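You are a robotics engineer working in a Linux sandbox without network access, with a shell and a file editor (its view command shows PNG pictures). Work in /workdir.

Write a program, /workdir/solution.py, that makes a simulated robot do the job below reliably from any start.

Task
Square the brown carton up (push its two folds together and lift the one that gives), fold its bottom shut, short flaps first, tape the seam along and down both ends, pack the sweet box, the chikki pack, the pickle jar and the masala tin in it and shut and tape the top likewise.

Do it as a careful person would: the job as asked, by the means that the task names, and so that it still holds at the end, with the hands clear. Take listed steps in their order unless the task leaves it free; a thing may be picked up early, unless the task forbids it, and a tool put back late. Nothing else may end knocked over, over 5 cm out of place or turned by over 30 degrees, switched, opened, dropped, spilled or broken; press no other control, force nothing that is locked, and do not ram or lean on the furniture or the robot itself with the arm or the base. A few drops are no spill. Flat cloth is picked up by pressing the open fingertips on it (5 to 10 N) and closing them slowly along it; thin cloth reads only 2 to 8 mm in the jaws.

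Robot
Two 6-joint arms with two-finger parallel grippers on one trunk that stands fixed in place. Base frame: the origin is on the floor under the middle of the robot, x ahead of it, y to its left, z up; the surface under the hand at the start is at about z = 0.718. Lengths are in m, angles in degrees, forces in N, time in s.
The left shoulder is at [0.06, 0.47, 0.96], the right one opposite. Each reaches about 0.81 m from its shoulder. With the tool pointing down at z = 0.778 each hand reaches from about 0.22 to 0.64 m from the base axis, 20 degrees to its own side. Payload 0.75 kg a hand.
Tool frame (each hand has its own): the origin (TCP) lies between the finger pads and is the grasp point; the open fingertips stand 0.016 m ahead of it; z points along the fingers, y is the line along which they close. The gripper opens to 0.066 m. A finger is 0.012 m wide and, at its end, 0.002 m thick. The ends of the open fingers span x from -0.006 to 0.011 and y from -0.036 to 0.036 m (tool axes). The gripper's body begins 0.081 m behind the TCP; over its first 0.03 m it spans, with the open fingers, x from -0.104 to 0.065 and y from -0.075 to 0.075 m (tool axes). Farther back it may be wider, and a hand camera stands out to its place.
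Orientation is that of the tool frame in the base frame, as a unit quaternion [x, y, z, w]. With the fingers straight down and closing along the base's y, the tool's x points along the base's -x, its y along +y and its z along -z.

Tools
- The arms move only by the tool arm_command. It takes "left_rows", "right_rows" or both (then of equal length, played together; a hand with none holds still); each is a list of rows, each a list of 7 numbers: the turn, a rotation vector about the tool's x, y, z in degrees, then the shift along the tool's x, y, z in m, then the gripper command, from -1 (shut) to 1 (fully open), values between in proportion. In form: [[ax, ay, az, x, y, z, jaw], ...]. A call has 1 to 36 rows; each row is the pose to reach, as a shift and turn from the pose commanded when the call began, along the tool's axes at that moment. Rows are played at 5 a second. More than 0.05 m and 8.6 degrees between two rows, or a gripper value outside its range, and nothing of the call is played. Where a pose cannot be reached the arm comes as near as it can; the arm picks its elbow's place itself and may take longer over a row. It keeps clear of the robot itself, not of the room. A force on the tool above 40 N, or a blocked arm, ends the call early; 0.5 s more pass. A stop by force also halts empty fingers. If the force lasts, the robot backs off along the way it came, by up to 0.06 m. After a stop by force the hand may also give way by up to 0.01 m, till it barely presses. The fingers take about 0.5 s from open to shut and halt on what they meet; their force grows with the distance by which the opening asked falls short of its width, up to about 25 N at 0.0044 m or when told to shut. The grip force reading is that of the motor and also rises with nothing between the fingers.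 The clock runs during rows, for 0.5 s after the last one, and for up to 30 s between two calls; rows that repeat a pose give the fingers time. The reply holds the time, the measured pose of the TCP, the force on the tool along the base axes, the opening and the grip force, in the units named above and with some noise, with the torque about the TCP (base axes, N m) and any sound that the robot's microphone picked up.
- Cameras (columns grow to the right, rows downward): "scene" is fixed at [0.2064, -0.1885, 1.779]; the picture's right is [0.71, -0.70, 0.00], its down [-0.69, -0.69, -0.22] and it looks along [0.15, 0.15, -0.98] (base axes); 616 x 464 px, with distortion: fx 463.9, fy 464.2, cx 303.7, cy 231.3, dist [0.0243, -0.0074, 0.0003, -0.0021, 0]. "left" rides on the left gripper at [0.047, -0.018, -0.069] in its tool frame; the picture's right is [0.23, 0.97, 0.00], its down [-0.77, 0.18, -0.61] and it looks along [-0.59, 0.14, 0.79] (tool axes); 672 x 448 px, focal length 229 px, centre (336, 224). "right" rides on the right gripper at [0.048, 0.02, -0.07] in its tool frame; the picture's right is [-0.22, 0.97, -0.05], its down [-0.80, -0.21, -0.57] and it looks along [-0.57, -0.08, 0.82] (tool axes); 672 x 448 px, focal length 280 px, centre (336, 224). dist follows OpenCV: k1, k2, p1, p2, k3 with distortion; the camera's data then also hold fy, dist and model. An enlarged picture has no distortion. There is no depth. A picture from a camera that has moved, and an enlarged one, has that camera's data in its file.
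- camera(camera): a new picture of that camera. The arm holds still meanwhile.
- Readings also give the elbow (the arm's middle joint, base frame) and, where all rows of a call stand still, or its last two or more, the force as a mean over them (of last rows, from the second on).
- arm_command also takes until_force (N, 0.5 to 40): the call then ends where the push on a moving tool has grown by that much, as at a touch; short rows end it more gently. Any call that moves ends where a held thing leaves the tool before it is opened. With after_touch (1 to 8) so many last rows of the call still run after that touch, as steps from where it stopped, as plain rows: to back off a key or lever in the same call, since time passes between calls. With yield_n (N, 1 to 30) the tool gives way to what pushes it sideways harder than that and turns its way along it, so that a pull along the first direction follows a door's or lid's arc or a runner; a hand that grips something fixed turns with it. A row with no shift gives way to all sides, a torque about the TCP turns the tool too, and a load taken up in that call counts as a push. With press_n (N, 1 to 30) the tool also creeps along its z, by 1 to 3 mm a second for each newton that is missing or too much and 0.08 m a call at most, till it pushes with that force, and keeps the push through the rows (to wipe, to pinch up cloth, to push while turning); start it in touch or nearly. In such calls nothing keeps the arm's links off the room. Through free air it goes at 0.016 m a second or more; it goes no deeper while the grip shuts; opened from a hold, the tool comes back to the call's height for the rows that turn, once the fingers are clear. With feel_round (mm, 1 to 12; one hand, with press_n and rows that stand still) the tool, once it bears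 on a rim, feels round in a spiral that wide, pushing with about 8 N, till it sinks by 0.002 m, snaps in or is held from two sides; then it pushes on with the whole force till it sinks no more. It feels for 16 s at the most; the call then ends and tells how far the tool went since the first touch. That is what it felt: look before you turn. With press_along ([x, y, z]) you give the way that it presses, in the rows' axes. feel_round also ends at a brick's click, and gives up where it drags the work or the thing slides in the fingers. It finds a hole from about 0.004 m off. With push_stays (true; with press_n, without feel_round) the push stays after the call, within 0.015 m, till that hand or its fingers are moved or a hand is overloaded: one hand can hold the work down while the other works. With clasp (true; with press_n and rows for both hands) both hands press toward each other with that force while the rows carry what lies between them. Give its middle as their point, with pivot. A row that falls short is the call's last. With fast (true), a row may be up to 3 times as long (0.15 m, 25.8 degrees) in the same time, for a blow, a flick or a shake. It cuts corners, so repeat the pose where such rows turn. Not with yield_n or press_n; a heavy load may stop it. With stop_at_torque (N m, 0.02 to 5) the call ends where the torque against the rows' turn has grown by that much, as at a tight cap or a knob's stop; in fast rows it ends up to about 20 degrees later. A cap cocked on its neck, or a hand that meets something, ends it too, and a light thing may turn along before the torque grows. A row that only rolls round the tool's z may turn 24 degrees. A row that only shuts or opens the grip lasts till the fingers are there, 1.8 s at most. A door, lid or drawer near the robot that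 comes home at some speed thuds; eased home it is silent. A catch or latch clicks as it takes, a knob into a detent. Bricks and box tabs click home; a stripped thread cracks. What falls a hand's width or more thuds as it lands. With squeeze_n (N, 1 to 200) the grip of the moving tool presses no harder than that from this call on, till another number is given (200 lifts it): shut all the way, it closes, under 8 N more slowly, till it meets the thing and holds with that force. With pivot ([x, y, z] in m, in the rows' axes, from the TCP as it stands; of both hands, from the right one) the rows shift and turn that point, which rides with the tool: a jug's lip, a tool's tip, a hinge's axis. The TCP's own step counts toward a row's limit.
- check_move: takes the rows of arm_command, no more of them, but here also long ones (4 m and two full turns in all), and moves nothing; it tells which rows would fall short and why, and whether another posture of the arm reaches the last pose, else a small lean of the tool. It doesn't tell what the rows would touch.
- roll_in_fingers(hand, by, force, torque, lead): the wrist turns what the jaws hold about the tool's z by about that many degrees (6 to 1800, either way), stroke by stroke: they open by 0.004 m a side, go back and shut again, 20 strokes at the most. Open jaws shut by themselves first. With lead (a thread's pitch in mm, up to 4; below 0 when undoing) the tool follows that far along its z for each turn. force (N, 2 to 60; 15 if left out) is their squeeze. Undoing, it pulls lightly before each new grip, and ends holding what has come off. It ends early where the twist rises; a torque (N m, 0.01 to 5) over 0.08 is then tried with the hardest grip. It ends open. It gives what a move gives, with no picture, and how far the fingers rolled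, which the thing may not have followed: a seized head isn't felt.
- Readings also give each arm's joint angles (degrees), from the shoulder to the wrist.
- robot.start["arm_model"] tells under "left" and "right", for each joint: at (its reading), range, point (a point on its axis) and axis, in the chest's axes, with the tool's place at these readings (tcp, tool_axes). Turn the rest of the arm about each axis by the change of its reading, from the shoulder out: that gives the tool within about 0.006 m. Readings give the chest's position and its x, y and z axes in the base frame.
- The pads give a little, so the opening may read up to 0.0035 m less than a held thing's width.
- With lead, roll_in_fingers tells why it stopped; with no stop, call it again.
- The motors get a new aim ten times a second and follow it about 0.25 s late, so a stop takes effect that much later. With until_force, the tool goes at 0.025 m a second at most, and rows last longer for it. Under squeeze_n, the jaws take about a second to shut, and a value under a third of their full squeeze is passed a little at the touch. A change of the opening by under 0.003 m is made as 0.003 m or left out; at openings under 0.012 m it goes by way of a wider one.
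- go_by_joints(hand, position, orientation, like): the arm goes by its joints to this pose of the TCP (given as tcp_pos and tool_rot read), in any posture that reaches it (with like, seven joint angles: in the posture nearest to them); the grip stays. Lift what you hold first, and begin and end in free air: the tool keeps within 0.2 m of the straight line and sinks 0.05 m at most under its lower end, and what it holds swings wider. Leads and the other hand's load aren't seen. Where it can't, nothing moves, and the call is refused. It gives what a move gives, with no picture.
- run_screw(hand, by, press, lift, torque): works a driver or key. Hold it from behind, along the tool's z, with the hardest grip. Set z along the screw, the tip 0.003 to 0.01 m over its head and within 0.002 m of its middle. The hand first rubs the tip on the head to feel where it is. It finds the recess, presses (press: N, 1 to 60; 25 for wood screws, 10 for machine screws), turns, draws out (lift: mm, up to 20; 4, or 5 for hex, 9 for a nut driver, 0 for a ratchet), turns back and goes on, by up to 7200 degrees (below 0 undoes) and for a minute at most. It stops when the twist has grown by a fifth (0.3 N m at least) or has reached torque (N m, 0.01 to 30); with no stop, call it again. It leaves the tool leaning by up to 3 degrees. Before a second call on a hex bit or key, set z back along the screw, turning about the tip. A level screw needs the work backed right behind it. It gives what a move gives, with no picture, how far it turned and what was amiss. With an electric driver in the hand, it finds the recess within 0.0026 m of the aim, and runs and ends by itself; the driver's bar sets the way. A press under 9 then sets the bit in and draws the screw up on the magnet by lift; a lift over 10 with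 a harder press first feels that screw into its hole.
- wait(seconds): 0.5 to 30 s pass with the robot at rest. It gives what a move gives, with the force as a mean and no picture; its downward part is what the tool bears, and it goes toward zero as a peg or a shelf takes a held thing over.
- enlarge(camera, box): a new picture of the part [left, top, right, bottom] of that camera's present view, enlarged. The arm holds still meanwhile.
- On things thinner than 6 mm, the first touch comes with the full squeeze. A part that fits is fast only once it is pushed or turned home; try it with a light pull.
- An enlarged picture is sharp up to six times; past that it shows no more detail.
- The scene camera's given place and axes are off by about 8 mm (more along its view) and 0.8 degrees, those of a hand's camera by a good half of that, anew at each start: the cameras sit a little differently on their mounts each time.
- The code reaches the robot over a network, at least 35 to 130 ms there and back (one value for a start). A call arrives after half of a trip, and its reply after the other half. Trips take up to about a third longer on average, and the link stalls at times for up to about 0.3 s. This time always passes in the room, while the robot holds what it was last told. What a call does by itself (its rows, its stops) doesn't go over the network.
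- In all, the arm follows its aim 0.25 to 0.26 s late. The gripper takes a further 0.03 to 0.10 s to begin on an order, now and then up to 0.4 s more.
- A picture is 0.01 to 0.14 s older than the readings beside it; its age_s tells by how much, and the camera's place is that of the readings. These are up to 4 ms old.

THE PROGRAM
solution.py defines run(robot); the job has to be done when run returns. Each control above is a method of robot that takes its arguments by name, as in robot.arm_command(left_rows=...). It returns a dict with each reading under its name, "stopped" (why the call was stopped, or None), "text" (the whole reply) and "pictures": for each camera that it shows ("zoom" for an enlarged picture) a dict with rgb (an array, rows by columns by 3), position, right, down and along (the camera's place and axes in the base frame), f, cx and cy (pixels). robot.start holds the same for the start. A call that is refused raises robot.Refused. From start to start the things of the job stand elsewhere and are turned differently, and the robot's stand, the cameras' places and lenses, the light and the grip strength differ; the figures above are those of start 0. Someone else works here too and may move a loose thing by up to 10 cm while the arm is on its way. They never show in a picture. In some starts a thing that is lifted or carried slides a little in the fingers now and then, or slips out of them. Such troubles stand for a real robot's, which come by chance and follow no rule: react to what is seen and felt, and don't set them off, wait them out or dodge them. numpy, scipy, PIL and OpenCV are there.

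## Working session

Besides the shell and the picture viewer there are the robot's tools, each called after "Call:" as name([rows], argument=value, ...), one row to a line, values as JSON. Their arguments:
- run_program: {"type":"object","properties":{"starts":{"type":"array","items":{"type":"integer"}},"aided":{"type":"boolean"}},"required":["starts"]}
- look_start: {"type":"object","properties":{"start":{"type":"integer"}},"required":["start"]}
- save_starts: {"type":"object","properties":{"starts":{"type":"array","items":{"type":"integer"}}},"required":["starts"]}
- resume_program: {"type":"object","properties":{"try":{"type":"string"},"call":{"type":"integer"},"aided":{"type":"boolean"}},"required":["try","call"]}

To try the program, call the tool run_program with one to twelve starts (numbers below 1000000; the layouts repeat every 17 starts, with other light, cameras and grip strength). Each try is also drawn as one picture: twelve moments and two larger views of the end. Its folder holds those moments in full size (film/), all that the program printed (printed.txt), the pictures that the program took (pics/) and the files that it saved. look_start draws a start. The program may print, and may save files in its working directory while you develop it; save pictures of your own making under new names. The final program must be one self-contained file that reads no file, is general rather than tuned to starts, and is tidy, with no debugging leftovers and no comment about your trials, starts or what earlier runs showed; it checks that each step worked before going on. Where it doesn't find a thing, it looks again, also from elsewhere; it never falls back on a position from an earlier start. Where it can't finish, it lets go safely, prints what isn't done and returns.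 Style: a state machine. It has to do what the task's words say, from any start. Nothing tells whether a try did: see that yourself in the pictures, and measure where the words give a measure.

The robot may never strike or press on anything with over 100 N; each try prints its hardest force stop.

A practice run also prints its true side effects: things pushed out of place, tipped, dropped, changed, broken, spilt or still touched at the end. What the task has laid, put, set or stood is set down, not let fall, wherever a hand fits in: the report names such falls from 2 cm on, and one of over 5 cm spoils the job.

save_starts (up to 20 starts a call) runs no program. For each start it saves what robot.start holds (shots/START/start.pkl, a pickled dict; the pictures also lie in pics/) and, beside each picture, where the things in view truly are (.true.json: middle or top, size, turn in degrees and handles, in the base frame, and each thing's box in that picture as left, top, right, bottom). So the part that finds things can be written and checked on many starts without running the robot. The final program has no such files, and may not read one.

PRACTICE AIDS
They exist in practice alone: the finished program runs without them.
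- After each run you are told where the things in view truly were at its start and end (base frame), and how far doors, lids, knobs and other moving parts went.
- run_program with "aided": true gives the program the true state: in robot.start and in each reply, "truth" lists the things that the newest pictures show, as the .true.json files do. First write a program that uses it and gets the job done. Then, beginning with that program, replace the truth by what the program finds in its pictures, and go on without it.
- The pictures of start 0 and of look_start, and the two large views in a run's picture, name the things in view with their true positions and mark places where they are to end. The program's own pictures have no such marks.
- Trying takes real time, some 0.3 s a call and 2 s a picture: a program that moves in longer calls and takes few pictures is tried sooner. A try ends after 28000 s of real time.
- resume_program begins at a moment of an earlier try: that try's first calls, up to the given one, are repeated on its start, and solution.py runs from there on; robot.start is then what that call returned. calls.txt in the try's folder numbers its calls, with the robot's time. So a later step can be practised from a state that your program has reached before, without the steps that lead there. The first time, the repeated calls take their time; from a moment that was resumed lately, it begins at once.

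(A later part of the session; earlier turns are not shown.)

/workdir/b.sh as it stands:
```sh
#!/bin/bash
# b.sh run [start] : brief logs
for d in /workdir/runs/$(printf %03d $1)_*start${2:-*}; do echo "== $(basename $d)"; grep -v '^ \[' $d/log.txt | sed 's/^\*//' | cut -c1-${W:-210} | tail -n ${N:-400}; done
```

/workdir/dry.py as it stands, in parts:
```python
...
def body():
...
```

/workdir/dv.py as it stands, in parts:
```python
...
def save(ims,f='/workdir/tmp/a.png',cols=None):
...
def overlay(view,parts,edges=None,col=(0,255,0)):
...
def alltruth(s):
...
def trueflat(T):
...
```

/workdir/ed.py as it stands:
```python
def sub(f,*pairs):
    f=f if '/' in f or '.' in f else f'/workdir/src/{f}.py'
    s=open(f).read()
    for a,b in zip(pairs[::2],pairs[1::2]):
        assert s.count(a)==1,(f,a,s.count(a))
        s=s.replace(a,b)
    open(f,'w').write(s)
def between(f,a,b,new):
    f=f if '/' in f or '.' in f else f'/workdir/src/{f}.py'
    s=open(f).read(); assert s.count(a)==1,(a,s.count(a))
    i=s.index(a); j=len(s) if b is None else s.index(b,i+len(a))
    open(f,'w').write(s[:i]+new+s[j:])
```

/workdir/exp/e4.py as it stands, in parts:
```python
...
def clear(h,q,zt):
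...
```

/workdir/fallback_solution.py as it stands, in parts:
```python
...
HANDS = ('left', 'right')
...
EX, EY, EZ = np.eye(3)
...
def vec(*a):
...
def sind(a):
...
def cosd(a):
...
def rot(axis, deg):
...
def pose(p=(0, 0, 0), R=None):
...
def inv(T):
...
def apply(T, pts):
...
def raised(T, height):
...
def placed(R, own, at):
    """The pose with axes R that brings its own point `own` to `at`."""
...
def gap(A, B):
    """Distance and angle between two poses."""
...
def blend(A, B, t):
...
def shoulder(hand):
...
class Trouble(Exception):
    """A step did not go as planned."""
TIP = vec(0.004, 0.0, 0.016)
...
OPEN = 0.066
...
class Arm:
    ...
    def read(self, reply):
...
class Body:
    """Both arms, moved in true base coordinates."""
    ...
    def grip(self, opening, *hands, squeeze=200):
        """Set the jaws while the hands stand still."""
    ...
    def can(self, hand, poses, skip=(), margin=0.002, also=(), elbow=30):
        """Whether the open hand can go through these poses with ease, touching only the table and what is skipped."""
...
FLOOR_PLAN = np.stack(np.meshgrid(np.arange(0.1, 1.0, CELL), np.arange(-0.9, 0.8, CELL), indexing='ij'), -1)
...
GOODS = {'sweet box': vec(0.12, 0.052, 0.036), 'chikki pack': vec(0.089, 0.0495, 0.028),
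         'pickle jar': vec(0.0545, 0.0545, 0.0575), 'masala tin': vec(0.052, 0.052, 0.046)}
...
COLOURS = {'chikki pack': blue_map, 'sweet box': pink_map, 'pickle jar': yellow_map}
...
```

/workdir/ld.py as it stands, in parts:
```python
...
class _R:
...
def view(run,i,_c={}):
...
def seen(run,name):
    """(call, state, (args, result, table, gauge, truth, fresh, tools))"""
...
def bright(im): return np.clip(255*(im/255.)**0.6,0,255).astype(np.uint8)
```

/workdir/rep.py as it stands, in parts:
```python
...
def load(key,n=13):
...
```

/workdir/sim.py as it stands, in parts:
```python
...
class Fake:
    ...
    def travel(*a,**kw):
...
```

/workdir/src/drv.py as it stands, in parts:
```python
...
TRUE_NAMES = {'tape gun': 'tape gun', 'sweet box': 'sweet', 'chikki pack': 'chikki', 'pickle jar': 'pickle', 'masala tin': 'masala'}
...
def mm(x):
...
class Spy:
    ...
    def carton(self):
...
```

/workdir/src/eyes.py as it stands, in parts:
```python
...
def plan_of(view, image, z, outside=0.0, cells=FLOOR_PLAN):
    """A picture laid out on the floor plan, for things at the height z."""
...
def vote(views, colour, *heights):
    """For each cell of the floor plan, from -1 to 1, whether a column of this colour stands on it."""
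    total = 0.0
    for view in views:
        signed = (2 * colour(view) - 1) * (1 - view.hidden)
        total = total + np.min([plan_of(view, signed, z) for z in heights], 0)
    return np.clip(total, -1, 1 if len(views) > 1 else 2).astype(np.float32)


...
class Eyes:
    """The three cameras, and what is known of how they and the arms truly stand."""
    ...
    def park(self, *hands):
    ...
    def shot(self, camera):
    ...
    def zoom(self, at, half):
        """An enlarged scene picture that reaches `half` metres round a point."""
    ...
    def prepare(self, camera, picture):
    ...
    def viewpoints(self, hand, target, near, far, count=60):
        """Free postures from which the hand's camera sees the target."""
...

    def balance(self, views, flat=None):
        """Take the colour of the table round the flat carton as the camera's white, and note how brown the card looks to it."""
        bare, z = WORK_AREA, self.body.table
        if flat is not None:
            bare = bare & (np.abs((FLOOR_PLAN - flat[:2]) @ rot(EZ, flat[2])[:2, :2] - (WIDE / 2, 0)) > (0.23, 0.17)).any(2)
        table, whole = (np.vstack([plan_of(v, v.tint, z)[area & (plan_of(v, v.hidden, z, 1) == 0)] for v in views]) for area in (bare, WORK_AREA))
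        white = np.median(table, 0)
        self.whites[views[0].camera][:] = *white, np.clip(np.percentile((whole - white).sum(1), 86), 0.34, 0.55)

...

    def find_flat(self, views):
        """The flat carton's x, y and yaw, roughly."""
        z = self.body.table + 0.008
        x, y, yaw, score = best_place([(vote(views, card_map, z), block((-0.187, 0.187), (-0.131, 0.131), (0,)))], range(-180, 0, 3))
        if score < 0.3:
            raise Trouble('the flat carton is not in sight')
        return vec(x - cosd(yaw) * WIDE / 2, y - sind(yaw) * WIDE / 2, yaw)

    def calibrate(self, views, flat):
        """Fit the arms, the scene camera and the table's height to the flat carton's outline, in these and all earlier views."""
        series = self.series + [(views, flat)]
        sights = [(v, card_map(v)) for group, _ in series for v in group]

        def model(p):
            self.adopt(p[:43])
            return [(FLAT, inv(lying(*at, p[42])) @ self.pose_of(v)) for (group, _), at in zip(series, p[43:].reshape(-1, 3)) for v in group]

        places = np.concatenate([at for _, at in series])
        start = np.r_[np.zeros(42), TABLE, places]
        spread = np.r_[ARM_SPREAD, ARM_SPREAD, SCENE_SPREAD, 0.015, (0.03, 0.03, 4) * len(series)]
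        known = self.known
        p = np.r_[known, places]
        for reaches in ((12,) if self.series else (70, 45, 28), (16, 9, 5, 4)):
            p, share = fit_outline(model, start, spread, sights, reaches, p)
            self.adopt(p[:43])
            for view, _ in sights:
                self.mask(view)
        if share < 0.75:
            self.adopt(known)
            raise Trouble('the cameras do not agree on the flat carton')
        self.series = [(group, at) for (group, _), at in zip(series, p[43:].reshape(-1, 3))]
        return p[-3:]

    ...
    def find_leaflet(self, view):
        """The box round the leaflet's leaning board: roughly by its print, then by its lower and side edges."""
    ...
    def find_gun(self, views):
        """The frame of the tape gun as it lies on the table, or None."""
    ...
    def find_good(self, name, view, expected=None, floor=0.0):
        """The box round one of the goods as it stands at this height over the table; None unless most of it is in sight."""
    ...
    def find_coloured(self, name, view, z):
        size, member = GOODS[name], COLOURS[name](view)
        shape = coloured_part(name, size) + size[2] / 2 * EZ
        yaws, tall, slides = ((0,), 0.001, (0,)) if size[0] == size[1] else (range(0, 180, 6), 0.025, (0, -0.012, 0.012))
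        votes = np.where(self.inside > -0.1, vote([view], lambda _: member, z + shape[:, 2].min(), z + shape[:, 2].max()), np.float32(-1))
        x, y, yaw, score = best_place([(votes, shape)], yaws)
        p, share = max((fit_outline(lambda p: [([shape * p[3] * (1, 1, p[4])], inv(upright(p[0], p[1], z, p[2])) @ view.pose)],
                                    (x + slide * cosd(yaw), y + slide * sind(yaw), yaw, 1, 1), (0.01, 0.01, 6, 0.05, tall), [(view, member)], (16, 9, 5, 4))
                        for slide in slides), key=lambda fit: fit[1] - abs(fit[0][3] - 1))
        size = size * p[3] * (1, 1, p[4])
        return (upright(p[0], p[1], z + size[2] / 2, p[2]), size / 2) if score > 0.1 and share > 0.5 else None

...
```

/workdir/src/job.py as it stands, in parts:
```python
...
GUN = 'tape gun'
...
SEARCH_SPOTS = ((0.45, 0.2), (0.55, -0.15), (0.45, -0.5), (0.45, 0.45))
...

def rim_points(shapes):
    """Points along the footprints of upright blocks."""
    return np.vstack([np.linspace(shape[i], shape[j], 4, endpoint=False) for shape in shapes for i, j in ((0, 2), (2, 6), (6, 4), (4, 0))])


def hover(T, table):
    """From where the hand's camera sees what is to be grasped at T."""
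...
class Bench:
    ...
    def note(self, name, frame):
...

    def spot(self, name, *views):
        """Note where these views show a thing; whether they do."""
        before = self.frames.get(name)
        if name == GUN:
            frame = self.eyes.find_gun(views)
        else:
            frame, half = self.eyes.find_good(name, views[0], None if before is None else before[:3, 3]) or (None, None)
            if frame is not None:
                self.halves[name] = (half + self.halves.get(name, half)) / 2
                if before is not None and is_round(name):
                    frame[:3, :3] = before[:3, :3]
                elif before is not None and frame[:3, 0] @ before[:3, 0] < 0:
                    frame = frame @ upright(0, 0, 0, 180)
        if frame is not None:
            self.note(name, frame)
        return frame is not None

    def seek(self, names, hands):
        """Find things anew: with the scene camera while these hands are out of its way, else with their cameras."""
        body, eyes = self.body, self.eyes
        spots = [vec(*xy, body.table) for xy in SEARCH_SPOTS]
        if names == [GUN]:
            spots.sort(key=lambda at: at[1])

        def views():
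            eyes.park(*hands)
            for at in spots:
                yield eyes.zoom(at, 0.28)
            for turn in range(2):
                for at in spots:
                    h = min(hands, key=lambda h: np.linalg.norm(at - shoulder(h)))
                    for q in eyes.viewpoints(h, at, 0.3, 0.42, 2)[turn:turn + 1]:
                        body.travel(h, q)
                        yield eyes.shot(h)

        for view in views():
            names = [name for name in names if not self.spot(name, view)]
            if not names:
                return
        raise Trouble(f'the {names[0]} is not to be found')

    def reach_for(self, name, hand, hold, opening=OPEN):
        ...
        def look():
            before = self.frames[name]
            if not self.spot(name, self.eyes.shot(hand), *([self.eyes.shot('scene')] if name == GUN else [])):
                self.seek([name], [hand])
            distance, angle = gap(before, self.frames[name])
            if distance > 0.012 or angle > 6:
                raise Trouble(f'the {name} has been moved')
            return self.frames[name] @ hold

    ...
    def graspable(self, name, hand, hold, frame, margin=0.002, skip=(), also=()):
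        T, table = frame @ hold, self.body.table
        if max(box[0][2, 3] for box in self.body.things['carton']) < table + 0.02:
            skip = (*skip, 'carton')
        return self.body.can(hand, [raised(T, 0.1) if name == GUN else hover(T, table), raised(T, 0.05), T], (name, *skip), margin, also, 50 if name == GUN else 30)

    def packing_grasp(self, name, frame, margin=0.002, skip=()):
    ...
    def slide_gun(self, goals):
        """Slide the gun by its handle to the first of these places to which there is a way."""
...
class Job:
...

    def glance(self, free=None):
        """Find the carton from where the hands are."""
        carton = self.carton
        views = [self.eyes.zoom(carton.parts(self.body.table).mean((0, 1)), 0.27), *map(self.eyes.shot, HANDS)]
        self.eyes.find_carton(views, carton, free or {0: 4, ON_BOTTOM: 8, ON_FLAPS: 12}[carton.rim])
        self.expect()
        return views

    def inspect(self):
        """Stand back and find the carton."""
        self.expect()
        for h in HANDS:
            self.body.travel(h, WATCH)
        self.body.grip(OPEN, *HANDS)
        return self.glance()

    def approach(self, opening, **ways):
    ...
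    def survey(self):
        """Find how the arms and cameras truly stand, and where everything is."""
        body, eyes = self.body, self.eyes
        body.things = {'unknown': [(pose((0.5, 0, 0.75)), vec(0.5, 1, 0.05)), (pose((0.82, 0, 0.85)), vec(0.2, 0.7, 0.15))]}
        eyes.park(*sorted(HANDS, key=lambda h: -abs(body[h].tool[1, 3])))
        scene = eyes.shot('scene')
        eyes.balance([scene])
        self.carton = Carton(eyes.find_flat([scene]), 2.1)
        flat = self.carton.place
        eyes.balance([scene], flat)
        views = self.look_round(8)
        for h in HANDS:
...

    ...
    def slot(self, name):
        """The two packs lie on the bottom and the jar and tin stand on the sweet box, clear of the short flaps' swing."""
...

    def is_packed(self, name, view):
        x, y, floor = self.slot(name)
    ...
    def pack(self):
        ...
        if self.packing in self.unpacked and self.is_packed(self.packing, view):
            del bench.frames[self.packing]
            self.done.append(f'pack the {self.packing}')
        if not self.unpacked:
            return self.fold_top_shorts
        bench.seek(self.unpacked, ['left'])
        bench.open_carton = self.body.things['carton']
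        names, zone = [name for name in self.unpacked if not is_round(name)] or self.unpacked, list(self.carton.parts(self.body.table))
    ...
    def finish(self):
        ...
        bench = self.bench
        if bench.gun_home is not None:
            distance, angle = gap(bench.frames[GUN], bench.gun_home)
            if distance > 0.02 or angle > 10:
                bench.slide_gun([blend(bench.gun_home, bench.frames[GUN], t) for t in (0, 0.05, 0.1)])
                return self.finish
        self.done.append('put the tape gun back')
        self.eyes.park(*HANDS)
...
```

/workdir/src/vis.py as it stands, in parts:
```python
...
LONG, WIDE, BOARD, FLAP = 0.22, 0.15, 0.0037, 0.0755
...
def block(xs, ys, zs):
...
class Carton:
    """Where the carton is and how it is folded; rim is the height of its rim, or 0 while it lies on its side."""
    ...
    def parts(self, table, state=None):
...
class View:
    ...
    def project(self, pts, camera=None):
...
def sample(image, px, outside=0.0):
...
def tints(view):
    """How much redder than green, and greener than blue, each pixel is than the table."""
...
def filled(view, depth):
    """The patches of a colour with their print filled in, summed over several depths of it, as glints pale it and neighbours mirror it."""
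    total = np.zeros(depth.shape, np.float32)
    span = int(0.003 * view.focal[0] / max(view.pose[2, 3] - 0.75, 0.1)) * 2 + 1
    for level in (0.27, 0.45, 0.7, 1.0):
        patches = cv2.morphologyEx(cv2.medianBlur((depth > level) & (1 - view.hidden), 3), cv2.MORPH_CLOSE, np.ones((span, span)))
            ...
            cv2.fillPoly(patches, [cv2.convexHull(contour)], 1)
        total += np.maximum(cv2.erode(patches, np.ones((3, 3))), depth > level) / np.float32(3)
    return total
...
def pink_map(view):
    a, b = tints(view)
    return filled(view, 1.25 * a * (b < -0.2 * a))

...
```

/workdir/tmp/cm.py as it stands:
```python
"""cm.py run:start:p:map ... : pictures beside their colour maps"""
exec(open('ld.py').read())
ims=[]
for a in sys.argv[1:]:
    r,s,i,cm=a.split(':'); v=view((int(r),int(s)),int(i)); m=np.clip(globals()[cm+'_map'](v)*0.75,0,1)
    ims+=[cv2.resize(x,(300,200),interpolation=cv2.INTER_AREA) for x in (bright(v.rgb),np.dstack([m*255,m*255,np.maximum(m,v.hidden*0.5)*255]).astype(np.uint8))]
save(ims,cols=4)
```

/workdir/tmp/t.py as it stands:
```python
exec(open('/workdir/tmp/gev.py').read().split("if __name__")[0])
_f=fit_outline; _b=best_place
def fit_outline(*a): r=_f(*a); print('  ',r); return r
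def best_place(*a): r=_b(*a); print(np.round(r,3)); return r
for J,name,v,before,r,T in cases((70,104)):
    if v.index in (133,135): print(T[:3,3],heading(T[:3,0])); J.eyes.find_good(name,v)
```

```bash
cd /workdir && export OMP_NUM_THREADS=1 OPENBLAS_NUM_THREADS=1 && cat > tmp/e.py <<'E'
exec(open('ed.py').read())
sub('vis','for level in (0.27, 0.45, 0.7, 1.0):','for level, weight in ((0.22, 0.55), (0.4, 0.25), (0.65, 0.25), (0.95, 0.25)):',' / np.float32(3)',' * np.float32(weight)')
sub('eyes','-1, 1 if len(views) > 1 else 2)','-1, 1)','score > 0.1 and share > 0.5','score > 0.15 and share > 0.5')
E
python3 tmp/e.py; python3 tmp/t.py; bash tmp/gev.sh cs; python3 tmp/hev.py | tr ' ' '\n' | awk -F'>' '{split($2,a,"/"); if(a[1]>4||a[2]>2||$2=="None")print}' | paste -s
```

```text
[0.372 0.282 0.727] -149.682256014913
[ 0.372  0.284 24.     0.243]
   (array([ 0.373,  0.283, 30.364,  0.928,  0.999]), 1.0)
   (array([ 0.373,  0.283, 30.336,  0.928,  0.998]), 1.0)
   (array([ 0.373,  0.283, 30.379,  0.928,  0.999]), 1.0)
[0.372 0.282 0.727] -149.682256014913
[ 0.372  0.284 24.     0.293]
   (array([ 0.373,  0.283, 30.272,  0.926,  0.997]), 1.0)
   (array([ 0.373,  0.283, 30.29 ,  0.926,  0.997]), 1.0)
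   (array([ 0.373,  0.283, 30.271,  0.926,  0.998]), 1.0)
chikki pack scene 76 | n56 [ 1.6  4.  59.3] | n54 [1.6 3.6 3.7]
chikki pack far 5 | n5 [ 1.4 22.  27. ] | n3 [1.3 2.  2.1]
chikki pack hover 52 | n50 [ 1.4  3.3 22.4] | n52 [1.3 2.6 3.5]
sweet box scene 80 | n48 [2.1 3.6 3.9] | n46 [2.  3.5 4.1]
sweet box far 14 | n8 [1.6 5.9 5.9] | n8 [1.5 5.8 5.8]
sweet box hover 58 | n55 [ 1.5  4.7 31.9] | n58 [1.4 4.  5.1]
(70, 105) 20 left sweet box 0.16 ((5.3), 0.2) ((5.1), 0.2)
(70, 111) 18 scene sweet box 1.25 ((1.3), 0.1) None
(70, 111) 26 scene sweet box 1.3 ((1.6), 1.3) None
(70, 111) 30 left chikki pack 0.36 ((1.4), 0.1) None
(70, 111) 38 left chikki pack 0.43 ((27.0), 89.6) None
(70, 111) 201 scene chikki pack 1.36 ((6.3), 5.9) None
(70, 111) 243 scene chikki pack 1.36 ((59.3), 7.0) None
(70, 117) 134 left sweet box 0.33 ((1.0), 0.9) None
s23:6/0>6/0	c33:3/3>2/4	s21:4/0>5/0	s28:7/3>6/0	p37:6/5>6/5
```

```bash
cd /workdir && export OMP_NUM_THREADS=1 OPENBLAS_NUM_THREADS=1; cat > tmp/st.py <<'E'
exec(open('ld.py').read())
n=collections.Counter()
for s in range(204+int(sys.argv[1]),264,2):
    R=_R(); R.start=pickle.load(open(f'shots/{s}/start.pkl','rb')); T=alltruth(s); f=trueflat(T)
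    B=Body(R); E=Eyes(B); V={c:E.prepare(c,p) for c,p in R.start['pictures'].items()}; v=V['scene']; o=[]
    E.balance([v])
    try:
        g=E.find_flat([v]); 
        if np.linalg.norm(g[:2]-f[:2])>0.05 or abs(g[2]-f[2])>8: o.append(f'flat {g-f[:3]}')
    except Trouble: o.append(f'noflat hid{plan_of(v,v.hidden,f[3],1)[(np.abs((FLOOR_PLAN-f[:2])@rot(EZ,f[2])[:2,:2]-(WIDE/2,0))<(0.187,0.131)).all(2)].mean():.2f}')
    for c in V: E.balance([V[c]],f)
    B.table=f[3]; B.things['carton']=[]
    try: B.things['leaflet']=[E.find_leaflet(v)]
    except Trouble: o.append('noleaflet')
    for c,v in V.items():
      for name in (*GOODS,GUN):
        t=next((t for k,t in T.items() if TRUE_NAMES[name] in k and 'foot_top_z' in t),None)
        if t is None: continue
        P=vec(*t['centre'])+block((-.03,0,.03),(-.03,0,.03),(0.02,)); vis=sample(v.hidden,v.project(P[None]),1).mean()==0
        if name==GUN: r=E.find_gun([v]); r=None if r is None else apply(r,(-0.0365,-0.0087,0))
        else: r=E.find_good(name,v); r=r and r[0][:3,3]
        n[name,vis,r is not None]+=1
        if r is None and vis: o.append(f'miss {name} {c}')
        if r is not None and np.linalg.norm(r[:2]-t['centre'][:2])>0.06: o.append(f'FALSE {name} {c} {mm(r[:2])} vis{vis*1}')
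    if o: print(s,o)
print([(k[0][0],k[1]*1,k[2]*1,c) for k,c in sorted(n.items()) if k[1]])
E
python3 tmp/st.py 0 > tmp/o0 2>&1 & python3 tmp/st.py 1 > tmp/o1 2>&1; wait; cat tmp/o0 tmp/o1 | sed 's/np.int64//g' | cut -c1-200
```

```text
204 ['FALSE pickle jar right (384 185) vis0', 'FALSE masala tin right (463 184) vis0']
206 ['miss chikki pack scene']
208 ['miss tape gun right']
214 ['miss tape gun right']
216 ['FALSE tape gun right (461 -631) vis1']
218 ['FALSE chikki pack right (469 50) vis1']
220 ['miss masala tin scene']
222 ['miss masala tin left']
224 ['miss sweet box scene', 'miss chikki pack scene']
226 ['miss chikki pack scene']
230 ['miss chikki pack scene']
232 ['miss chikki pack scene']
244 ['miss masala tin scene']
248 ['noflat hid0.53', 'miss pickle jar scene', 'miss tape gun right']
250 ['miss masala tin left']
260 ['miss chikki pack scene']
262 ['flat [-0.138  0.03  18.026]']
[('c', (1), 0, 6), ('c', (1), 1, 39), ('m', (1), 0, 4), ('m', (1), 1, 33), ('p', (1), 0, 1), ('p', (1), 1, 34), ('s', (1), 0, 1), ('s', (1), 1, 39), ('t', (1), 0, 3), ('t', (1), 1, 17)]
205 ['noflat hid0.59']
209 ['miss chikki pack scene', 'miss chikki pack left']
213 ['miss masala tin left']
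215 ['miss sweet box scene', 'miss chikki pack scene']
221 ['miss masala tin left']
227 ['miss masala tin scene']
229 ['miss sweet box scene', 'miss tape gun right']
241 ['miss chikki pack scene']
243 ['miss chikki pack scene']
245 ['miss chikki pack scene', 'miss masala tin left']
249 ['miss chikki pack scene']
253 ['miss chikki pack scene']
255 ['FALSE sweet box right (513 95) vis0']
259 ['miss chikki pack left']
[('c', (1), 0, 9), ('c', (1), 1, 30), ('m', (1), 0, 4), ('m', (1), 1, 31), ('p', (1), 1, 42), ('s', (1), 0, 2), ('s', (1), 1, 40), ('t', (1), 0, 1), ('t', (1), 1, 11)]
```

```bash
cd /workdir && export OMP_NUM_THREADS=1 OPENBLAS_NUM_THREADS=1 && cat > tmp/t.py <<'E'
exec(open('ld.py').read())
ims=[]
_f=fit_outline; _b=best_place; L=[]
def fit_outline(*a): r=_f(*a); L.append(round(r[1],2)); return r
def best_place(*a): r=_b(*a); L.append(f'sc{r[3]:.2f}'); return r
for s,c,k in ((209,'left','c'),(259,'left','c'),(215,'scene','s'),(229,'scene','s'),(226,'scene','c'),(249,'scene','c'),(245,'scene','c'),(230,'scene','c'),(248,'scene','p'),(222,'left','m'),(250,'left','m'),(213,'left','m'),(221,'left','m'),(245,'left','m'),(244,'scene','m')):
    R=_R(); R.start=pickle.load(open(f'shots/{s}/start.pkl','rb')); T=alltruth(s); f=trueflat(T)
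    B=Body(R); E=Eyes(B); v=E.prepare(c,R.start['pictures'][c]); E.balance([v],f); B.table=f[3]; B.things['carton']=[]
    name=next(n for n in GOODS if n[0]==k); t=next(t for k,t in T.items() if TRUE_NAMES[name] in k and 'foot_top_z' in t)
    L.clear(); E.find_good(name,v); print(s,c,name,L,v.white.round(2))
    m=COLOURS[name](v) if name in COLOURS else v.hidden
    px=v.project(vec(*t['centre'])); r=int(0.075*v.focal[0]/apply(inv(v.pose),vec(*t['centre']))[2])
    for im in (bright(v.rgb),np.dstack([np.clip(m*196,0,255)]*3).astype(np.uint8)): ims.append(cv2.resize(cv2.getRectSubPix(im,(2*r,2*r),tuple(px.round())),(130,130),interpolation=cv2.INTER_NEAREST))
save(ims,cols=10)
E
python3 tmp/t.py
```

```text
209 left chikki pack ['sc0.08', 1.0, 1.0, 1.0] [0.01 0.05 0.47]
259 left chikki pack ['sc0.00', 0.0, 0.0, 0.0] [-0.01  0.08  0.55]
215 scene sweet box ['sc0.04', 0.5, 0.5, 0.53] [ 0.06 -0.03  0.44]
229 scene sweet box ['sc0.13', 0.93, 0.93, 0.85] [0.04 0.1  0.45]
226 scene chikki pack ['sc0.06', 1.0, 1.0, 1.0] [0.06 0.09 0.52]
249 scene chikki pack ['sc0.11', 0.92, 0.92, 0.96] [0.01 0.02 0.42]
245 scene chikki pack ['sc0.14', 0.88, 0.96, 0.92] [0.03 0.01 0.43]
230 scene chikki pack ['sc0.07', 1.0, 0.88, 1.0] [0.01 0.04 0.54]
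248 scene pickle jar ['sc0.45', 0.0] [-0.06  0.09  0.39]
222 left masala tin [] [-0.    0.06  0.5 ]
250 left masala tin [] [-0.07  0.06  0.48]
213 left masala tin [] [0.12 0.15 0.39]
221 left masala tin [] [0.05 0.02 0.47]
245 left masala tin [] [ 0.05 -0.07  0.34]
244 scene masala tin [] [-0.02  0.04  0.53]
```

View /workdir/tmp/a.png

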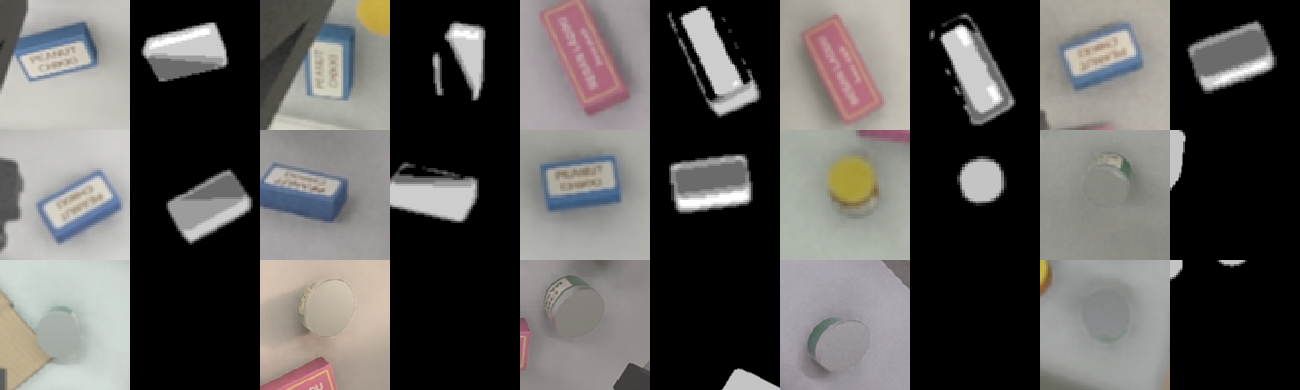

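```bash
cd /workdir && export OMP_NUM_THREADS=1 OPENBLAS_NUM_THREADS=1 && cat > tmp/t.py <<'E'
exec(open('ld.py').read())
D=collections.defaultdict(list)
for s in range(204,264):
    R=_R(); R.start=pickle.load(open(f'shots/{s}/start.pkl','rb')); T=alltruth(s); f=trueflat(T)
    B=Body(R); E=Eyes(B)
    for c in ('scene','left','right'):
        v=E.prepare(c,R.start['pictures'][c]); E.balance([v],f); a,b=tints(v)
        for name in ('sweet box','pickle jar','chikki pack',GUN):
            t=next((t for k,t in T.items() if TRUE_NAMES[name] in k and 'foot_top_z' in t),None)
            if not t: continue
            P=vec(*t['centre'][:2],t['foot_top_z'][1])
            if name==GUN: P=P+rot(EZ,t['yaw'])@(0.0365,0.0087,0)
            px=v.project(P+block(*[np.linspace(-.035,.035,29)]*2,(0,)))[None]
            if sample(v.hidden,px,1).mean()>0: continue
            A,Bb=sample(a,px)[0],sample(b,px)[0]
            key={'sweet box':A-2*Bb,'pickle jar':Bb-1.5*A,'chikki pack':-A-Bb,GUN:A-Bb}[name]; m=key>np.percentile(key,80 if name[0]!='c' else 90)
            D[name].append((np.median(A[m]),np.median(Bb[m]),np.median(Bb[m]/A[m]) if name[0]!='p' else np.median(A[m]/Bb[m])))
for k,d in D.items(): print(k,len(d)); print(np.percentile(d,(0,3,10,50,90,97,100),axis=0).T.round(2))
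E
python3 tmp/t.py
```

```text
sweet box 77
[[ 0.48  0.63  0.68  0.78  0.86  0.89  0.94]
 [-0.52 -0.5  -0.46 -0.36 -0.25 -0.2  -0.15]
 [-0.6  -0.58 -0.56 -0.47 -0.35 -0.32 -0.27]]
pickle jar 69
[[0.09 0.15 0.16 0.2  0.24 0.26 0.27]
 [1.01 1.04 1.17 1.52 2.06 2.36 2.62]
 [0.05 0.08 0.09 0.13 0.19 0.2  0.25]]
chikki pack 76
[[-0.68 -0.58 -0.55 -0.45 -0.25 -0.17 -0.01]
 [-0.61 -0.58 -0.55 -0.47 -0.33 -0.25 -0.01]
 [ 0.73  0.81  0.88  1.05  1.42  1.61  1.72]]
tape gun 32
[[ 0.36  0.88  0.93  1.01  1.19  1.22  1.34]
 [-0.18 -0.16 -0.09  0.1   0.26  0.4   0.45]
 [-0.14 -0.14 -0.09  0.1   0.3   0.49  0.78]]
```

```bash
cd /workdir && export OMP_NUM_THREADS=1 OPENBLAS_NUM_THREADS=1 && cat > tmp/e.py <<'E'
exec(open('ed.py').read())
sub('vis','int(0.003 * view.focal[0] / max(view.pose[2, 3] - 0.75, 0.1)) * 2 + 1','int(0.002 * view.focal[0] / max(view.pose[2, 3] - 0.75, 0.1)) * 2 + 5',
'''    return filled(view, 1.25 * a * (b < -0.2 * a))''','''    pure = ndimage.minimum_filter(b + 0.2 * a, 5) < -0.02
    return filled(view, 1.25 * a * (pure & (b < 0.2 * a)))''')
sub('eyes','lambda _: member','lambda _: member / 0.7')
E
python3 tmp/e.py; bash tmp/gev.sh cs | grep -v None; python3 tmp/hev.py | tr ' ' '\n' | awk -F'>' '{split($2,a,"/"); if(a[1]>4||a[2]>2||$2=="None")print}' | paste -s; python3 tmp/st.py 0 > tmp/o0 2>&1 & python3 tmp/st.py 1 > tmp/o1 2>&1; wait; cat tmp/o0 tmp/o1 | sed 's/np.int64//g' | grep 'chikki\|sweet' | cut -c1-200
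```

```text
chikki pack scene 76 | n56 [ 1.6  4.  59.3] | n56 [1.7 3.6 3.7]
chikki pack far 5 | n5 [ 1.4 22.  27. ] | n3 [1.3 2.  2.1]
chikki pack hover 52 | n50 [ 1.4  3.3 22.4] | n52 [1.3 2.6 3.5]
sweet box scene 80 | n48 [2.1 3.6 3.9] | n46 [2.1 3.5 4.2]
sweet box far 14 | n8 [1.6 5.9 5.9] | n7 [1.5 4.9 5.8]
sweet box hover 58 | n55 [ 1.5  4.7 31.9] | n58 [1.4 4.  5.1]
(70, 105) 20 left sweet box 0.16 ((5.3), 0.2) ((5.1), 0.2)
s23:6/0>6/0	c33:3/3>2/4	s21:4/0>5/0	s28:7/3>6/0	p37:6/5>6/5
218 ['FALSE chikki pack right (469 50) vis1']
224 ['miss chikki pack scene']
255 ['FALSE sweet box right (513 95) vis0']
259 ['miss chikki pack left']
```

```bash
cd /workdir && export OMP_NUM_THREADS=1 OPENBLAS_NUM_THREADS=1 && W=150 ./b.sh 70 117 | grep -a -A9 'square t' | head -14; grep -ah '  see' runs/070*/log.txt | awk '{for(i=1;i<=NF;i++) if($i ~ /^s[01]\./){s=substr($i,2)+0}; for(i=1;i<=NF;i++) if($i ~ /^max/){m=substr($i,4)+0}; if(s<0.72||m>11) print}' | cut -c1-130; cat > tmp/t.py <<'E'
exec(open('ld.py').read())
run=(70,117); ims=[]
for c,st,((vs,before,free),r,table,*_) in seen(run,'find_carton'):
    if c==234:
        for i in vs:
            v=view(run,i); im=overlay(v,r.parts(table)); im[...,2]=np.maximum(im[...,2],v.hidden*90); ims.append(cv2.resize(bright(im),(480,340),interpolation=cv2.INTER_AREA))
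save(ims)
E
python3 tmp/t.py
```

```text
[201] #9 square t=424
[206]   see4 p78 (428 -71) [-90   2] s0.97 err(0 -0 0) max2 | 
[234]   see4 p82 (428 -71) [-90  38] s0.52 err(-1 -2 1) max10 | LW=34
[234] !! square: the carton is not as it should be ['square:1714', 'glance:1511', 'find_carton:1157']
[236] #10 square t=474
[241]   see4 p85 (429 -65) [-91  33] s0.91 err(1 -0 0) max2 | LW=33
[259] #11 square t=512
[264]   see4 p89 (430 -65) [-90  81] s0.93 err(1 -1 0) max2 | LW=81
[264] #12 stand_up t=518
[274] #13 fold_bottom_shorts t=538
[279]   see12 p93 (391 -40) [-89  99   0   0   1   0   1  -1   0   1] s0.94 err(1 -0 -0) max2 | LW=81
[301] #14 fold_bottom_shorts t=577
[308]   see12 p97 (388 -41) [-91  88  -1  75   0  75   4   0   0   1] s0.91 err(1 -0 -0) max2 | LBF=74 LW=91 RBF=75
[308] #15 crease_bottom_shorts t=586
*[738]   see8 p184 (403 -78) [-21  87  91 100 113 102] s0.96 err(1 -0 1) max14 | BBF=90 BTF=90 FBF=90 FTF=91 LBF=90 LTF=102 LW=87 
*[825]   see8 p198 (402 -79) [-21  88  95 100 115 102] s0.90 err(0 -0 0) max15 | BBF=90? BTF=91 FBF=90? FTF=90 LBF=90? LTF=102 LW=
*[754]   see8 p186 (402 -75) [-21  87  92 105 116  95] s0.95 err(1 1 1) max16 | BBF=90 BTF=90 FBF=90 FTF=91 LBF=90 LTF=102 LW=87 R
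*[843]   see8 p200 (401 -76) [-21  87  95 105 114  95] s0.94 err(0 -1 1) max15 | BBF=90? BTF=91 FBF=90 FTF=90 LBF=90? LTF=102 LW=8
*[297]   see4 p111 (430 -29) [-92  34] s0.58 err(-0 -3 -0) max5 | LW=33
*[531]   see12 p161 (377 -98) [-13  93  90 113  92  94   1   2   0   0] s0.88 err(1 -0 -0) max12 | BBF=90 FBF=90 LBF=96 LW=88 RBF=
*[614]   see12 p174 (375 -100) [-13  92  90 114  93  94   1   2   1   0] s0.89 err(1 -1 -0) max12 | BBF=90 FBF=90 LBF=96 LW=88 RBF
*[641]   see12 p187 (375 -100) [-13  92  90 115  92  94   1   3   1  -1] s0.90 err(1 -1 -0) max13 | BBF=90 FBF=90 LBF=96 LW=88 RBF
 [647]   see3 p190 (376 -100) [-14] s0.73 err(2 -1 -0) max13 | BBF=90 FBF=90 LBF=96 LW=88 RBF=96
*[747]   see8 p193 (402 -76) [-21  87  95 106 109 105] s0.94 err(-0 -1 -0) max12 | BBF=90? BTF=91 FBF=90? FTF=90 LBF=90? LTF=102 L
 [285]   see3 p83 (388 -42) [-92] s0.66 err(1 1 -1) max2 | LBF=74 LW=92 RBF=74
*[359]   see12 p91 (380 -92) [-15  93  92  93 109  86   1   1   2   0] s0.98 err(-0 0 -1) max13 | BBF=90 FBF=90 LBF=95 LW=87 RBF=9
*[438]   see12 p104 (380 -93) [-14  92  87  93 109  86   0   1   2   1] s0.92 err(-0 -1 -0) max13 | BBF=90 FBF=90 LBF=95 LW=88 RBF
*[450]   see12 p110 (379 -93) [-14  92  87  92 108  86   0   1   2   1] s0.91 err(-1 -0 -0) max13 | BBF=90 FBF=90 LBF=95 LW=88 RBF
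 [457]   see3 p113 (379 -93) [-14] s0.90 err(-1 -1 -0) max13 | BBF=90 FBF=90 LBF=95 LW=88 RBF=95
*[695]   see8 p173 (401 -72) [-21  87  91 107 112  95] s0.81 err(1 2 0) max13 | BBF=90 BTF=90 FBF=90 FTF=91 LBF=90 LTF=102 LW=88 R
*[776]   see8 p186 (400 -74) [-21  87  95 107 112  95] s0.93 err(-0 -1 0) max13 | BBF=90? BTF=91 FBF=90? FTF=90 LBF=90? LTF=102 LW
*[234]   see4 p82 (428 -71) [-90  38] s0.52 err(-1 -2 1) max10 | LW=34
```

View /workdir/tmp/a.png

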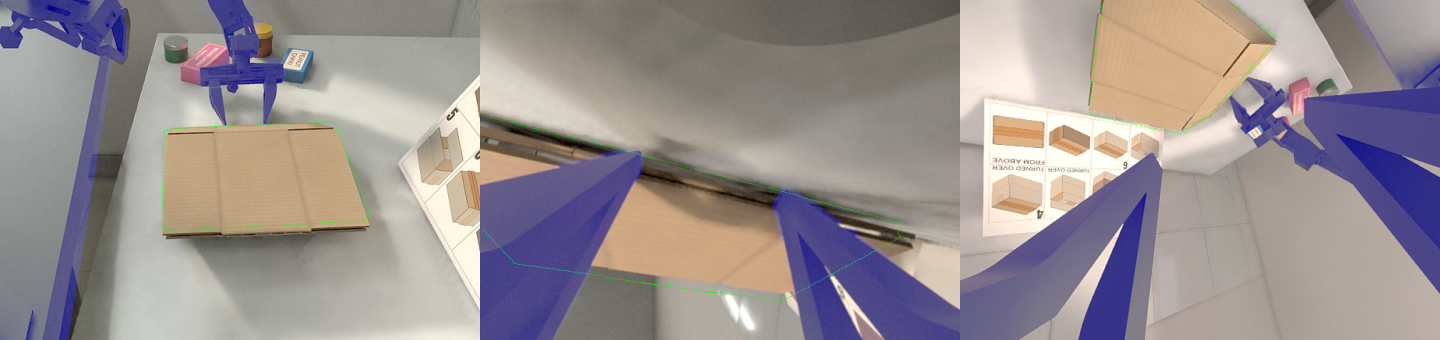

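```bash
cd /workdir && export OMP_NUM_THREADS=1 OPENBLAS_NUM_THREADS=1 && cat > tmp/e.py <<'E'
exec(open('ed.py').read())
sub('job','''    def glance(self, free=None):
        """Find the carton from where the hands are."""''','''    def glance(self, *hands):
        """Find the carton with the scene camera and these hands' cameras."""''',
'*map(self.eyes.shot, HANDS)]','*map(self.eyes.shot, hands)]','free or {0: 4','{0: 4','return self.glance()','return self.glance(*HANDS)',
'''            self.glance()
            if self.carton.opening''','''            self.glance('right')
            if self.carton.opening''','''        self.glance()
        if self.carton.longs.min()''','''        self.glance('right')
        if self.carton.longs.min()''',
'''    def spot(self, name, *views):
        """Note where these views show a thing; whether they do."""''','''    def spot(self, name, *views, rough=False):
        """Note where these views show a thing; whether they do. A rough look only overrules what is plainly out of date."""''',
'''        if frame is not None:
            self.note(name, frame)
        return''','''        if frame is not None and (before is None or not rough or apart(before, frame, 0.025, 12)):
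            self.note(name, frame)
        return''','self.spot(name, view)]','self.spot(name, view, rough=True)]',
'''            distance, angle = gap(before, self.frames[name])
            if distance > 0.012 or angle > 6:
''','''            if apart(before, self.frames[name], 0.012, 6):
''','def rim_points(','''def apart(A, B, distance, angle):
    return any(np.greater(gap(A, B), (distance, angle)))


def rim_points(''','''        if bench.gun_home is not None:
            distance, angle = gap(bench.frames[GUN], bench.gun_home)
            if distance > 0.02 or angle > 10:
                bench.slide_gun([blend(bench.gun_home, bench.frames[GUN], t) for t in (0, 0.05, 0.1)])
                return self.finish
''','''        if bench.gun_home is not None and apart(bench.frames[GUN], bench.gun_home, 0.02, 10):
            bench.slide_gun([blend(bench.gun_home, bench.frames[GUN], t) for t in (0, 0.05, 0.1)])
            return self.finish
''','''        return self.body.can(hand, [raised(T, 0.1) if name == GUN else hover(T, table), raised(T, 0.05), T], (name, *skip), margin, also, 50 if name == GUN else 30)
''','''        first, elbow = (raised(T, 0.1), 50) if name == GUN else (hover(T, table), np.interp(margin, (0.002, 0.01), (30, 44)))
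        return self.body.can(hand, [first, raised(T, 0.05), T], (name, *skip), margin, also, elbow)
''')
between('job','''        body, eyes = self.body, self.eyes
        spots = [vec''','''            names = [name for name in names if not''','''        spots = [vec(*xy, self.body.table) for xy in SEARCH_SPOTS]
        if names == [GUN]:
            spots.sort(key=lambda at: at[1])
        for view in self.eyes.search(hands, spots):
''')
sub('eyes','    def balance(','''    def search(self, hands, spots):
        """One picture of these spots after another: by the scene camera while these hands are out of its way, then by their cameras."""
        self.park(*hands)
        for at in spots:
            yield self.zoom(at, 0.28)
        for turn, at in itertools.product(range(3), spots):
            hand = min(hands, key=lambda h: np.linalg.norm(at - shoulder(h)))
            for q in self.viewpoints(hand, at, 0.3, 0.42, 3)[turn:turn + 1]:
                self.body.travel(hand, q)
                yield self.shot(hand)

    def balance(''')
between('eyes','    def find_flat(','    def calibrate','''    def find_flat(self, views):
        """The flat carton's x, y and yaw, roughly, from the first of these views that shows it."""
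        for view in views:
            self.balance([view])
            votes = vote([view], card_map, self.body.table + 0.008)
            x, y, yaw, score = best_place([(votes, block((-0.187, 0.187), (-0.131, 0.131), (0,)))], range(-180, 0, 3))
            if score > 0.4:
                return vec(x - cosd(yaw) * WIDE / 2, y - sind(yaw) * WIDE / 2, yaw)
        raise Trouble('the flat carton is not in sight')

''')
sub('job','''Find things anew: with the scene camera while these hands are out of its way, else with their cameras.''','''Find things anew; these hands may move for it.''',
'''        eyes.balance([scene])
        self.carton = Carton(eyes.find_flat([scene]), 2.1)
        flat = self.carton.place
''','''        flat = eyes.find_flat(itertools.chain([scene], eyes.search(HANDS, [vec(0.42, y, body.table) for y in (-0.15, 0.1)])))
        self.carton = Carton(flat, 2.1)
''')
between('job','    def is_packed(','''            del bench.frames[self.packing]''','''    def is_packed(self, name):
        """Whether the thing is seen in the carton."""
        x, y, floor = self.slot(name)
        self.body.travel('left', self.frame @ placed(np.column_stack([EY, EX, -EZ]), TIP, (x / 2, 0.035, 0.055)))
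        self.body.grip(OPEN, 'left')
        for look in (lambda: self.eyes.shot('left'), lambda: self.inspect()[0]):
            found = self.eyes.find_good(name, look(), apply(self.frame, (x, y, 0)), floor)
            if found and (np.abs(apply(inv(self.frame), found[0][:3, 3])[:2]) < (LONG / 2, WIDE / 2)).all():
                return True
        return False

    def pack(self):
        """Put the next of the goods in its place, until it is seen in the carton."""
        bench = self.bench
        if self.packing in self.unpacked and self.is_packed(self.packing):
''')
sub('job','''            return self.fold_top_shorts
        bench.seek(''','''            return self.fold_top_shorts
        self.inspect()
        bench.seek(''')
E
python3 tmp/e.py; cat sim.py gsim.py
```

```text
"""kinematic dry run of the job on the 17 layouts, with stubbed perception"""
import sys,pickle,time,traceback,io,contextlib
for _p in ('kin','vis','arms','eyes','job'): exec(compile(open(f'/workdir/src/{_p}.py').read(),f'/workdir/src/{_p}.py','exec'))
np.set_printoptions(precision=3,suppress=True,linewidth=200); cv2.setNumThreads(1)
LAY=pickle.load(open('/workdir/tmp/layouts.pkl','rb'))
class Refused(Exception): pass
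class Fake:
    Refused=Refused
    def __init__(s,n): s.start=pickle.load(open(f'/workdir/shots/{LAY[n]["start"]}/start.pkl','rb'))
def reach(hand,T): return round(float(np.linalg.norm(T[:3,3]-T[:3,2]*0.2-shoulder(hand))),3)
BAD=[]; _f=Arm.follow
def _follow(s,poses,q):
    r=_f(s,poses,q)
    if r is None:
        k=next(k for k in range(len(poses)) if _f(s,poses[:k+1],q) is None); p=_f(s,poses[:k],q)
        BAD[:]=[(k,len(poses),(p[-1] if p else q).round().tolist())]
    return r
def simulate(n,seed=None,first=None,hook=None,lay=None,noise=1.0,last=None):
    Arm.follow=_f; L=lay or LAY[n]; rng=np.random.default_rng(seed); k=0 if seed is None else noise
    J=Job(Fake(n)); B,E,N=J.body,J.eyes,J.bench; out=[]; cur=['']; T=[0]; tight={}
    B.table=L['flat'][3]+k*rng.uniform(-0.003,0.003); E.inside=L['inside']; B.things={'leaflet':[L['leaflet']]}
    for h in HANDS:
        B[h].calibrate(rng.normal(0,1,18)*ARM_SPREAD*(k>0)); B[h].goal=B[h].q=REST; B[h].sure=True; B[h].reading=forward(h,REST)[0]
    J.expect(Carton(L['flat'][:3],2.1))
    for g,(F,half) in L['goods'].items(): N.halves[g]=half; N.note(g,F)
    N.note(GUN,L['G']); target=[None]
    def play(paths,**o):
        T[0]+=len(next(iter(paths.values())))*0.2+0.6; B.sounds+='rip snap '
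        for i in range(len(next(iter(paths.values())))):
            for h,p in paths.items(): B[h].goal=p[i]
            for h,p in paths.items():
                q=p[i]; balls=B[h].balls(q); t=tight.setdefault((cur[0],h),[999]*6); o_=B[HANDS[h=='left']]
                t[:]=np.minimum(t,[round(slack(q))+0.1*(1+np.minimum(q-JOINT_LO,JOINT_HI-q).argmin()),q[2],abs(q[4]) if not trav[0] else 99,1000*box_gap(balls,PLATFORM),1000*box_gap(balls,L['leaflet']),1000*ball_gap(balls,o_.balls(o_.goal))])
                if hook: hook(J,cur[0],h,balls,trav[0])
        for h,p in paths.items():
            a=B[h]; a.q=p[-1]; a.reading=forward(h,a.q)[0]
            a.width=(a.jaw+1)/2*OPEN or (0.021 if target[0]==GUN else 2*N.halves[target[0]][1] if target[0] else 0.006)
    trav=[0]; tr=B.travel
    def travel(*a,**kw):
        trav[0]=1
        try: return tr(*a,**kw)
        except Trouble:
            if a[1].ndim==2: out.append('  '+' '.join(str(reach(a[0],P)) for P in [a[1],*(a[2] if len(a)>2 else [])]))
            raise
        finally: trav[0]=0
    B.by_joints=lambda h,q:play({h:[q]}); B.travel=travel; B.play=play; B.rest=lambda t=0:None
    E.shot=lambda c:None; E.zoom=lambda *a:None; E.find_held=lambda h,p,g,hold:hold@twist(k*rng.normal(0,1,6)*(0.001,0,0.001,0.3,1,0.3)*(cur[0]!='tape' or rng.random()<0.3))
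    def fc(views,c,free):
        if free>3 and not hasattr(c,'seen') or free>3 and np.abs(c.seen-c.place).max()>1e-6:
            c.state=c.state.copy(); c.state[:3]+=k*rng.uniform(-1,1,3)*(0.008,0.008,3); c.seen=c.place.copy()
    E.find_carton=fc; E.calibrate=lambda v,f:f; J.look_round=lambda c:{'left':[],'right':[]}
    N.spot=lambda name,*v:True
    J.is_packed=lambda name,v:np.linalg.norm(N.frames[name][:2,3]-J.carton.place[:2])<0.07
    def tc(v,K,pl):
        if len(pl)==3:
            h=HANDS[pl[0][0]>0]; c=abs(K[:3,0]@unit((B[h].aim@B[h].mount)[:3,3]-apply(K,pl[1])))
            if c<0.3: out.append(f'view{h}{c:.2f}')
        return [1]
    globals()['tape_contrast']=tc
    rf=N.reach_for
    def reach_for(name,hand,hold,*a):
        target[0]=name
        if cur[0] not in('take_gun','pack') : out.append(f'{name[0]}{hand[0].upper()}{90-math.degrees(math.asin(-hold[2,2])):.0f}')
        return rf(name,hand,hold,*a)
    N.reach_for=reach_for
    state=J.clear_table
    if first: state=first(J)
    while state and state.__name__!=last:
        cur[0]=state.__name__+('2' if state.__name__ in('tape','fold_longs') and J.carton.rim==ON_BOTTOM else ''); t0=time.time()
        if not N.load: target[0]=None
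        Arm.follow=_f if cur[0] in('clear_table','slide_flat') else _follow
        J.visits[state.__name__]+=1
        if J.visits[state.__name__]>12: out.append('LOOP '+cur[0]); break
        try: state=state()
        except Trouble as e:
            out.append(str(BAD[-1:])); out.append(f'TROUBLE {cur[0]}: {e} '+str([f.lineno for f in traceback.extract_tb(e.__traceback__) if 'job' in f.filename])); break
        if time.time()-t0>8: out.append(f'[{cur[0]} {time.time()-t0:.0f}s]')
    return J,out,tight,T[0]
def one(a):
    J,out,tight,T=simulate(*a); return f'{a} {T:.0f}s drags {J.visits["slide_flat"]-1} pack {J.visits["pack"]} '+' '.join(out),tight
if __name__=='__main__':
    from multiprocessing import Pool
    ns=eval(sys.argv[1]); seed=int(sys.argv[2]) if len(sys.argv)>2 else None; W={}
    for s,t in Pool(2).imap(one,[(n,None if seed is None else seed+n) for n in ns]):
        print(s,flush=True)
        for k,v in t.items(): W[k]=np.minimum(W.get(k,v),v)
    print('slack elbow |q5| platform leaflet arm')
    for k,v in W.items():
        if (v<(6,28,8,8,10,5)).any(): print(k,v.round(1))
"""Monte Carlo of the goods logic alone: python3 gsim.py "layouts" nseeds [v]"""
import sys; A=sys.argv; sys.argv=A[:1]
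exec(open('/workdir/sim.py').read().split("def simulate")[0])
def one(a):
    n,seed=a; L=LAY[n]; rng=np.random.default_rng(seed*17+n); t0=time.time()
    J=Job(Fake(n)); B,E,N=J.body,J.eyes,J.bench; out=[]
    S=upright(*rng.normal(0,0.004,2),0,0)
    B.table=L['flat'][3]; E.inside=L['inside']-rng.uniform(0,0.01); B.things={'leaflet':[L['leaflet']]}
    for h in HANDS:
        B[h].calibrate(rng.normal(0,1,18)*ARM_SPREAD); B[h].goal=B[h].q=REST; B[h].sure=True; B[h].reading=forward(h,REST)[0]
    J.expect(Carton(L['flat'][:3],2.1))
    for g,(F,half) in L['goods'].items(): N.halves[g]=half; N.note(g,S@F)
    N.note(GUN,S@L['G']); N.make_gun_handy=lambda z:False; N.seek=lambda *a:None; count=[0]; when=rng.integers(0,8,2)
    def take(name,hand,hold):
        count[0]+=1
        if count[0]-1 in when:
            for _ in range(100):
                F=shifted(N.frames[name],rot(EZ,rng.uniform(0,360))@EX*rng.uniform(0.05,0.1)); rim=apply(F,N.footprint(name))
                if plan_at(N.clear_of([name]),rim).min()>0.015 and plan_at(E.inside,rim).min()>0.02 and min(np.linalg.norm((F[:3,3]-shoulder(h))[:2]) for h in HANDS)<0.66 and F[0,3]>0.28:
                    N.note(name,F); out.append('moved'+name[0]); raise Trouble('moved')
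        N.load=name; out.append(name[0]+hand[0].upper())
    def set_down(F): N.note(N.load,F@upright(*rng.normal(0,0.002,2),0,rng.normal(0,1.5))); out[-1]+='(%.0f,%.0f)'%tuple(F[:2,3]*100); N.load=None
    N.take=take; N.set_down=set_down; N.check_hold=lambda:None
    def loop(f,k):
        for i in range(k):
            try:
                if not f(): return
            except Trouble as e:
                if str(e)!='moved': raise
        raise Trouble('LOOP')
    try:
        loop(lambda:J.make_room(STANDING_ZONE+J.flat_way()[1]),14); out.append('|')
        J.expect(Carton(BOTTOM_SPOT,90,ON_FLAPS,(90,)*4)); loop(lambda:J.make_room(STANDING_ZONE),6); out.append('|')
        J.expect(Carton(PACK_SPOT+rng.normal(0,1,3)*(0.003,0.003,1),90,ON_BOTTOM,(-77,0,-77,0),(90,)*4))
        J.inspect=lambda:[None]; J.is_packed=lambda name,v:np.linalg.norm(N.frames[name][:2,3]-J.carton.place[:2])<0.07
        B.travel=B.move=B.grip=lambda *a,**k:None; E.shot=lambda c:None
        def take2(name,hand,hold): take(name,hand,hold); N.hold=hold; N.hand=hand
        N.take=take2
        loop(lambda:J.pack()==J.pack,16); ok=True
    except Trouble as e: out.append('FAIL '+str(e)+str({k[0]:((F[:2,3]*100).round().astype(int).tolist(),round(heading(F[:3,0]))) for k,F in N.frames.items() if k!=GUN})); ok=False
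    return a,ok,count[0],' '.join(out),time.time()-t0,(J if len(A)>4 else None)
if __name__=='__main__':
    from multiprocessing import Pool
    R=list(Pool(2).imap(one,[(n,s) for n in eval(A[1]) for s in range(int(A[2]))]))
    for r in R:
        if not r[1] or len(A)>3: print(r[0],r[3])
    print('fail',sum(not r[1] for r in R),'of',len(R),'takes',{n:round(float(np.mean([r[2] for r in R if r[0][0]==n])),1) for n in eval(A[1])},'time max %.0f'%max(r[4] for r in R))
```

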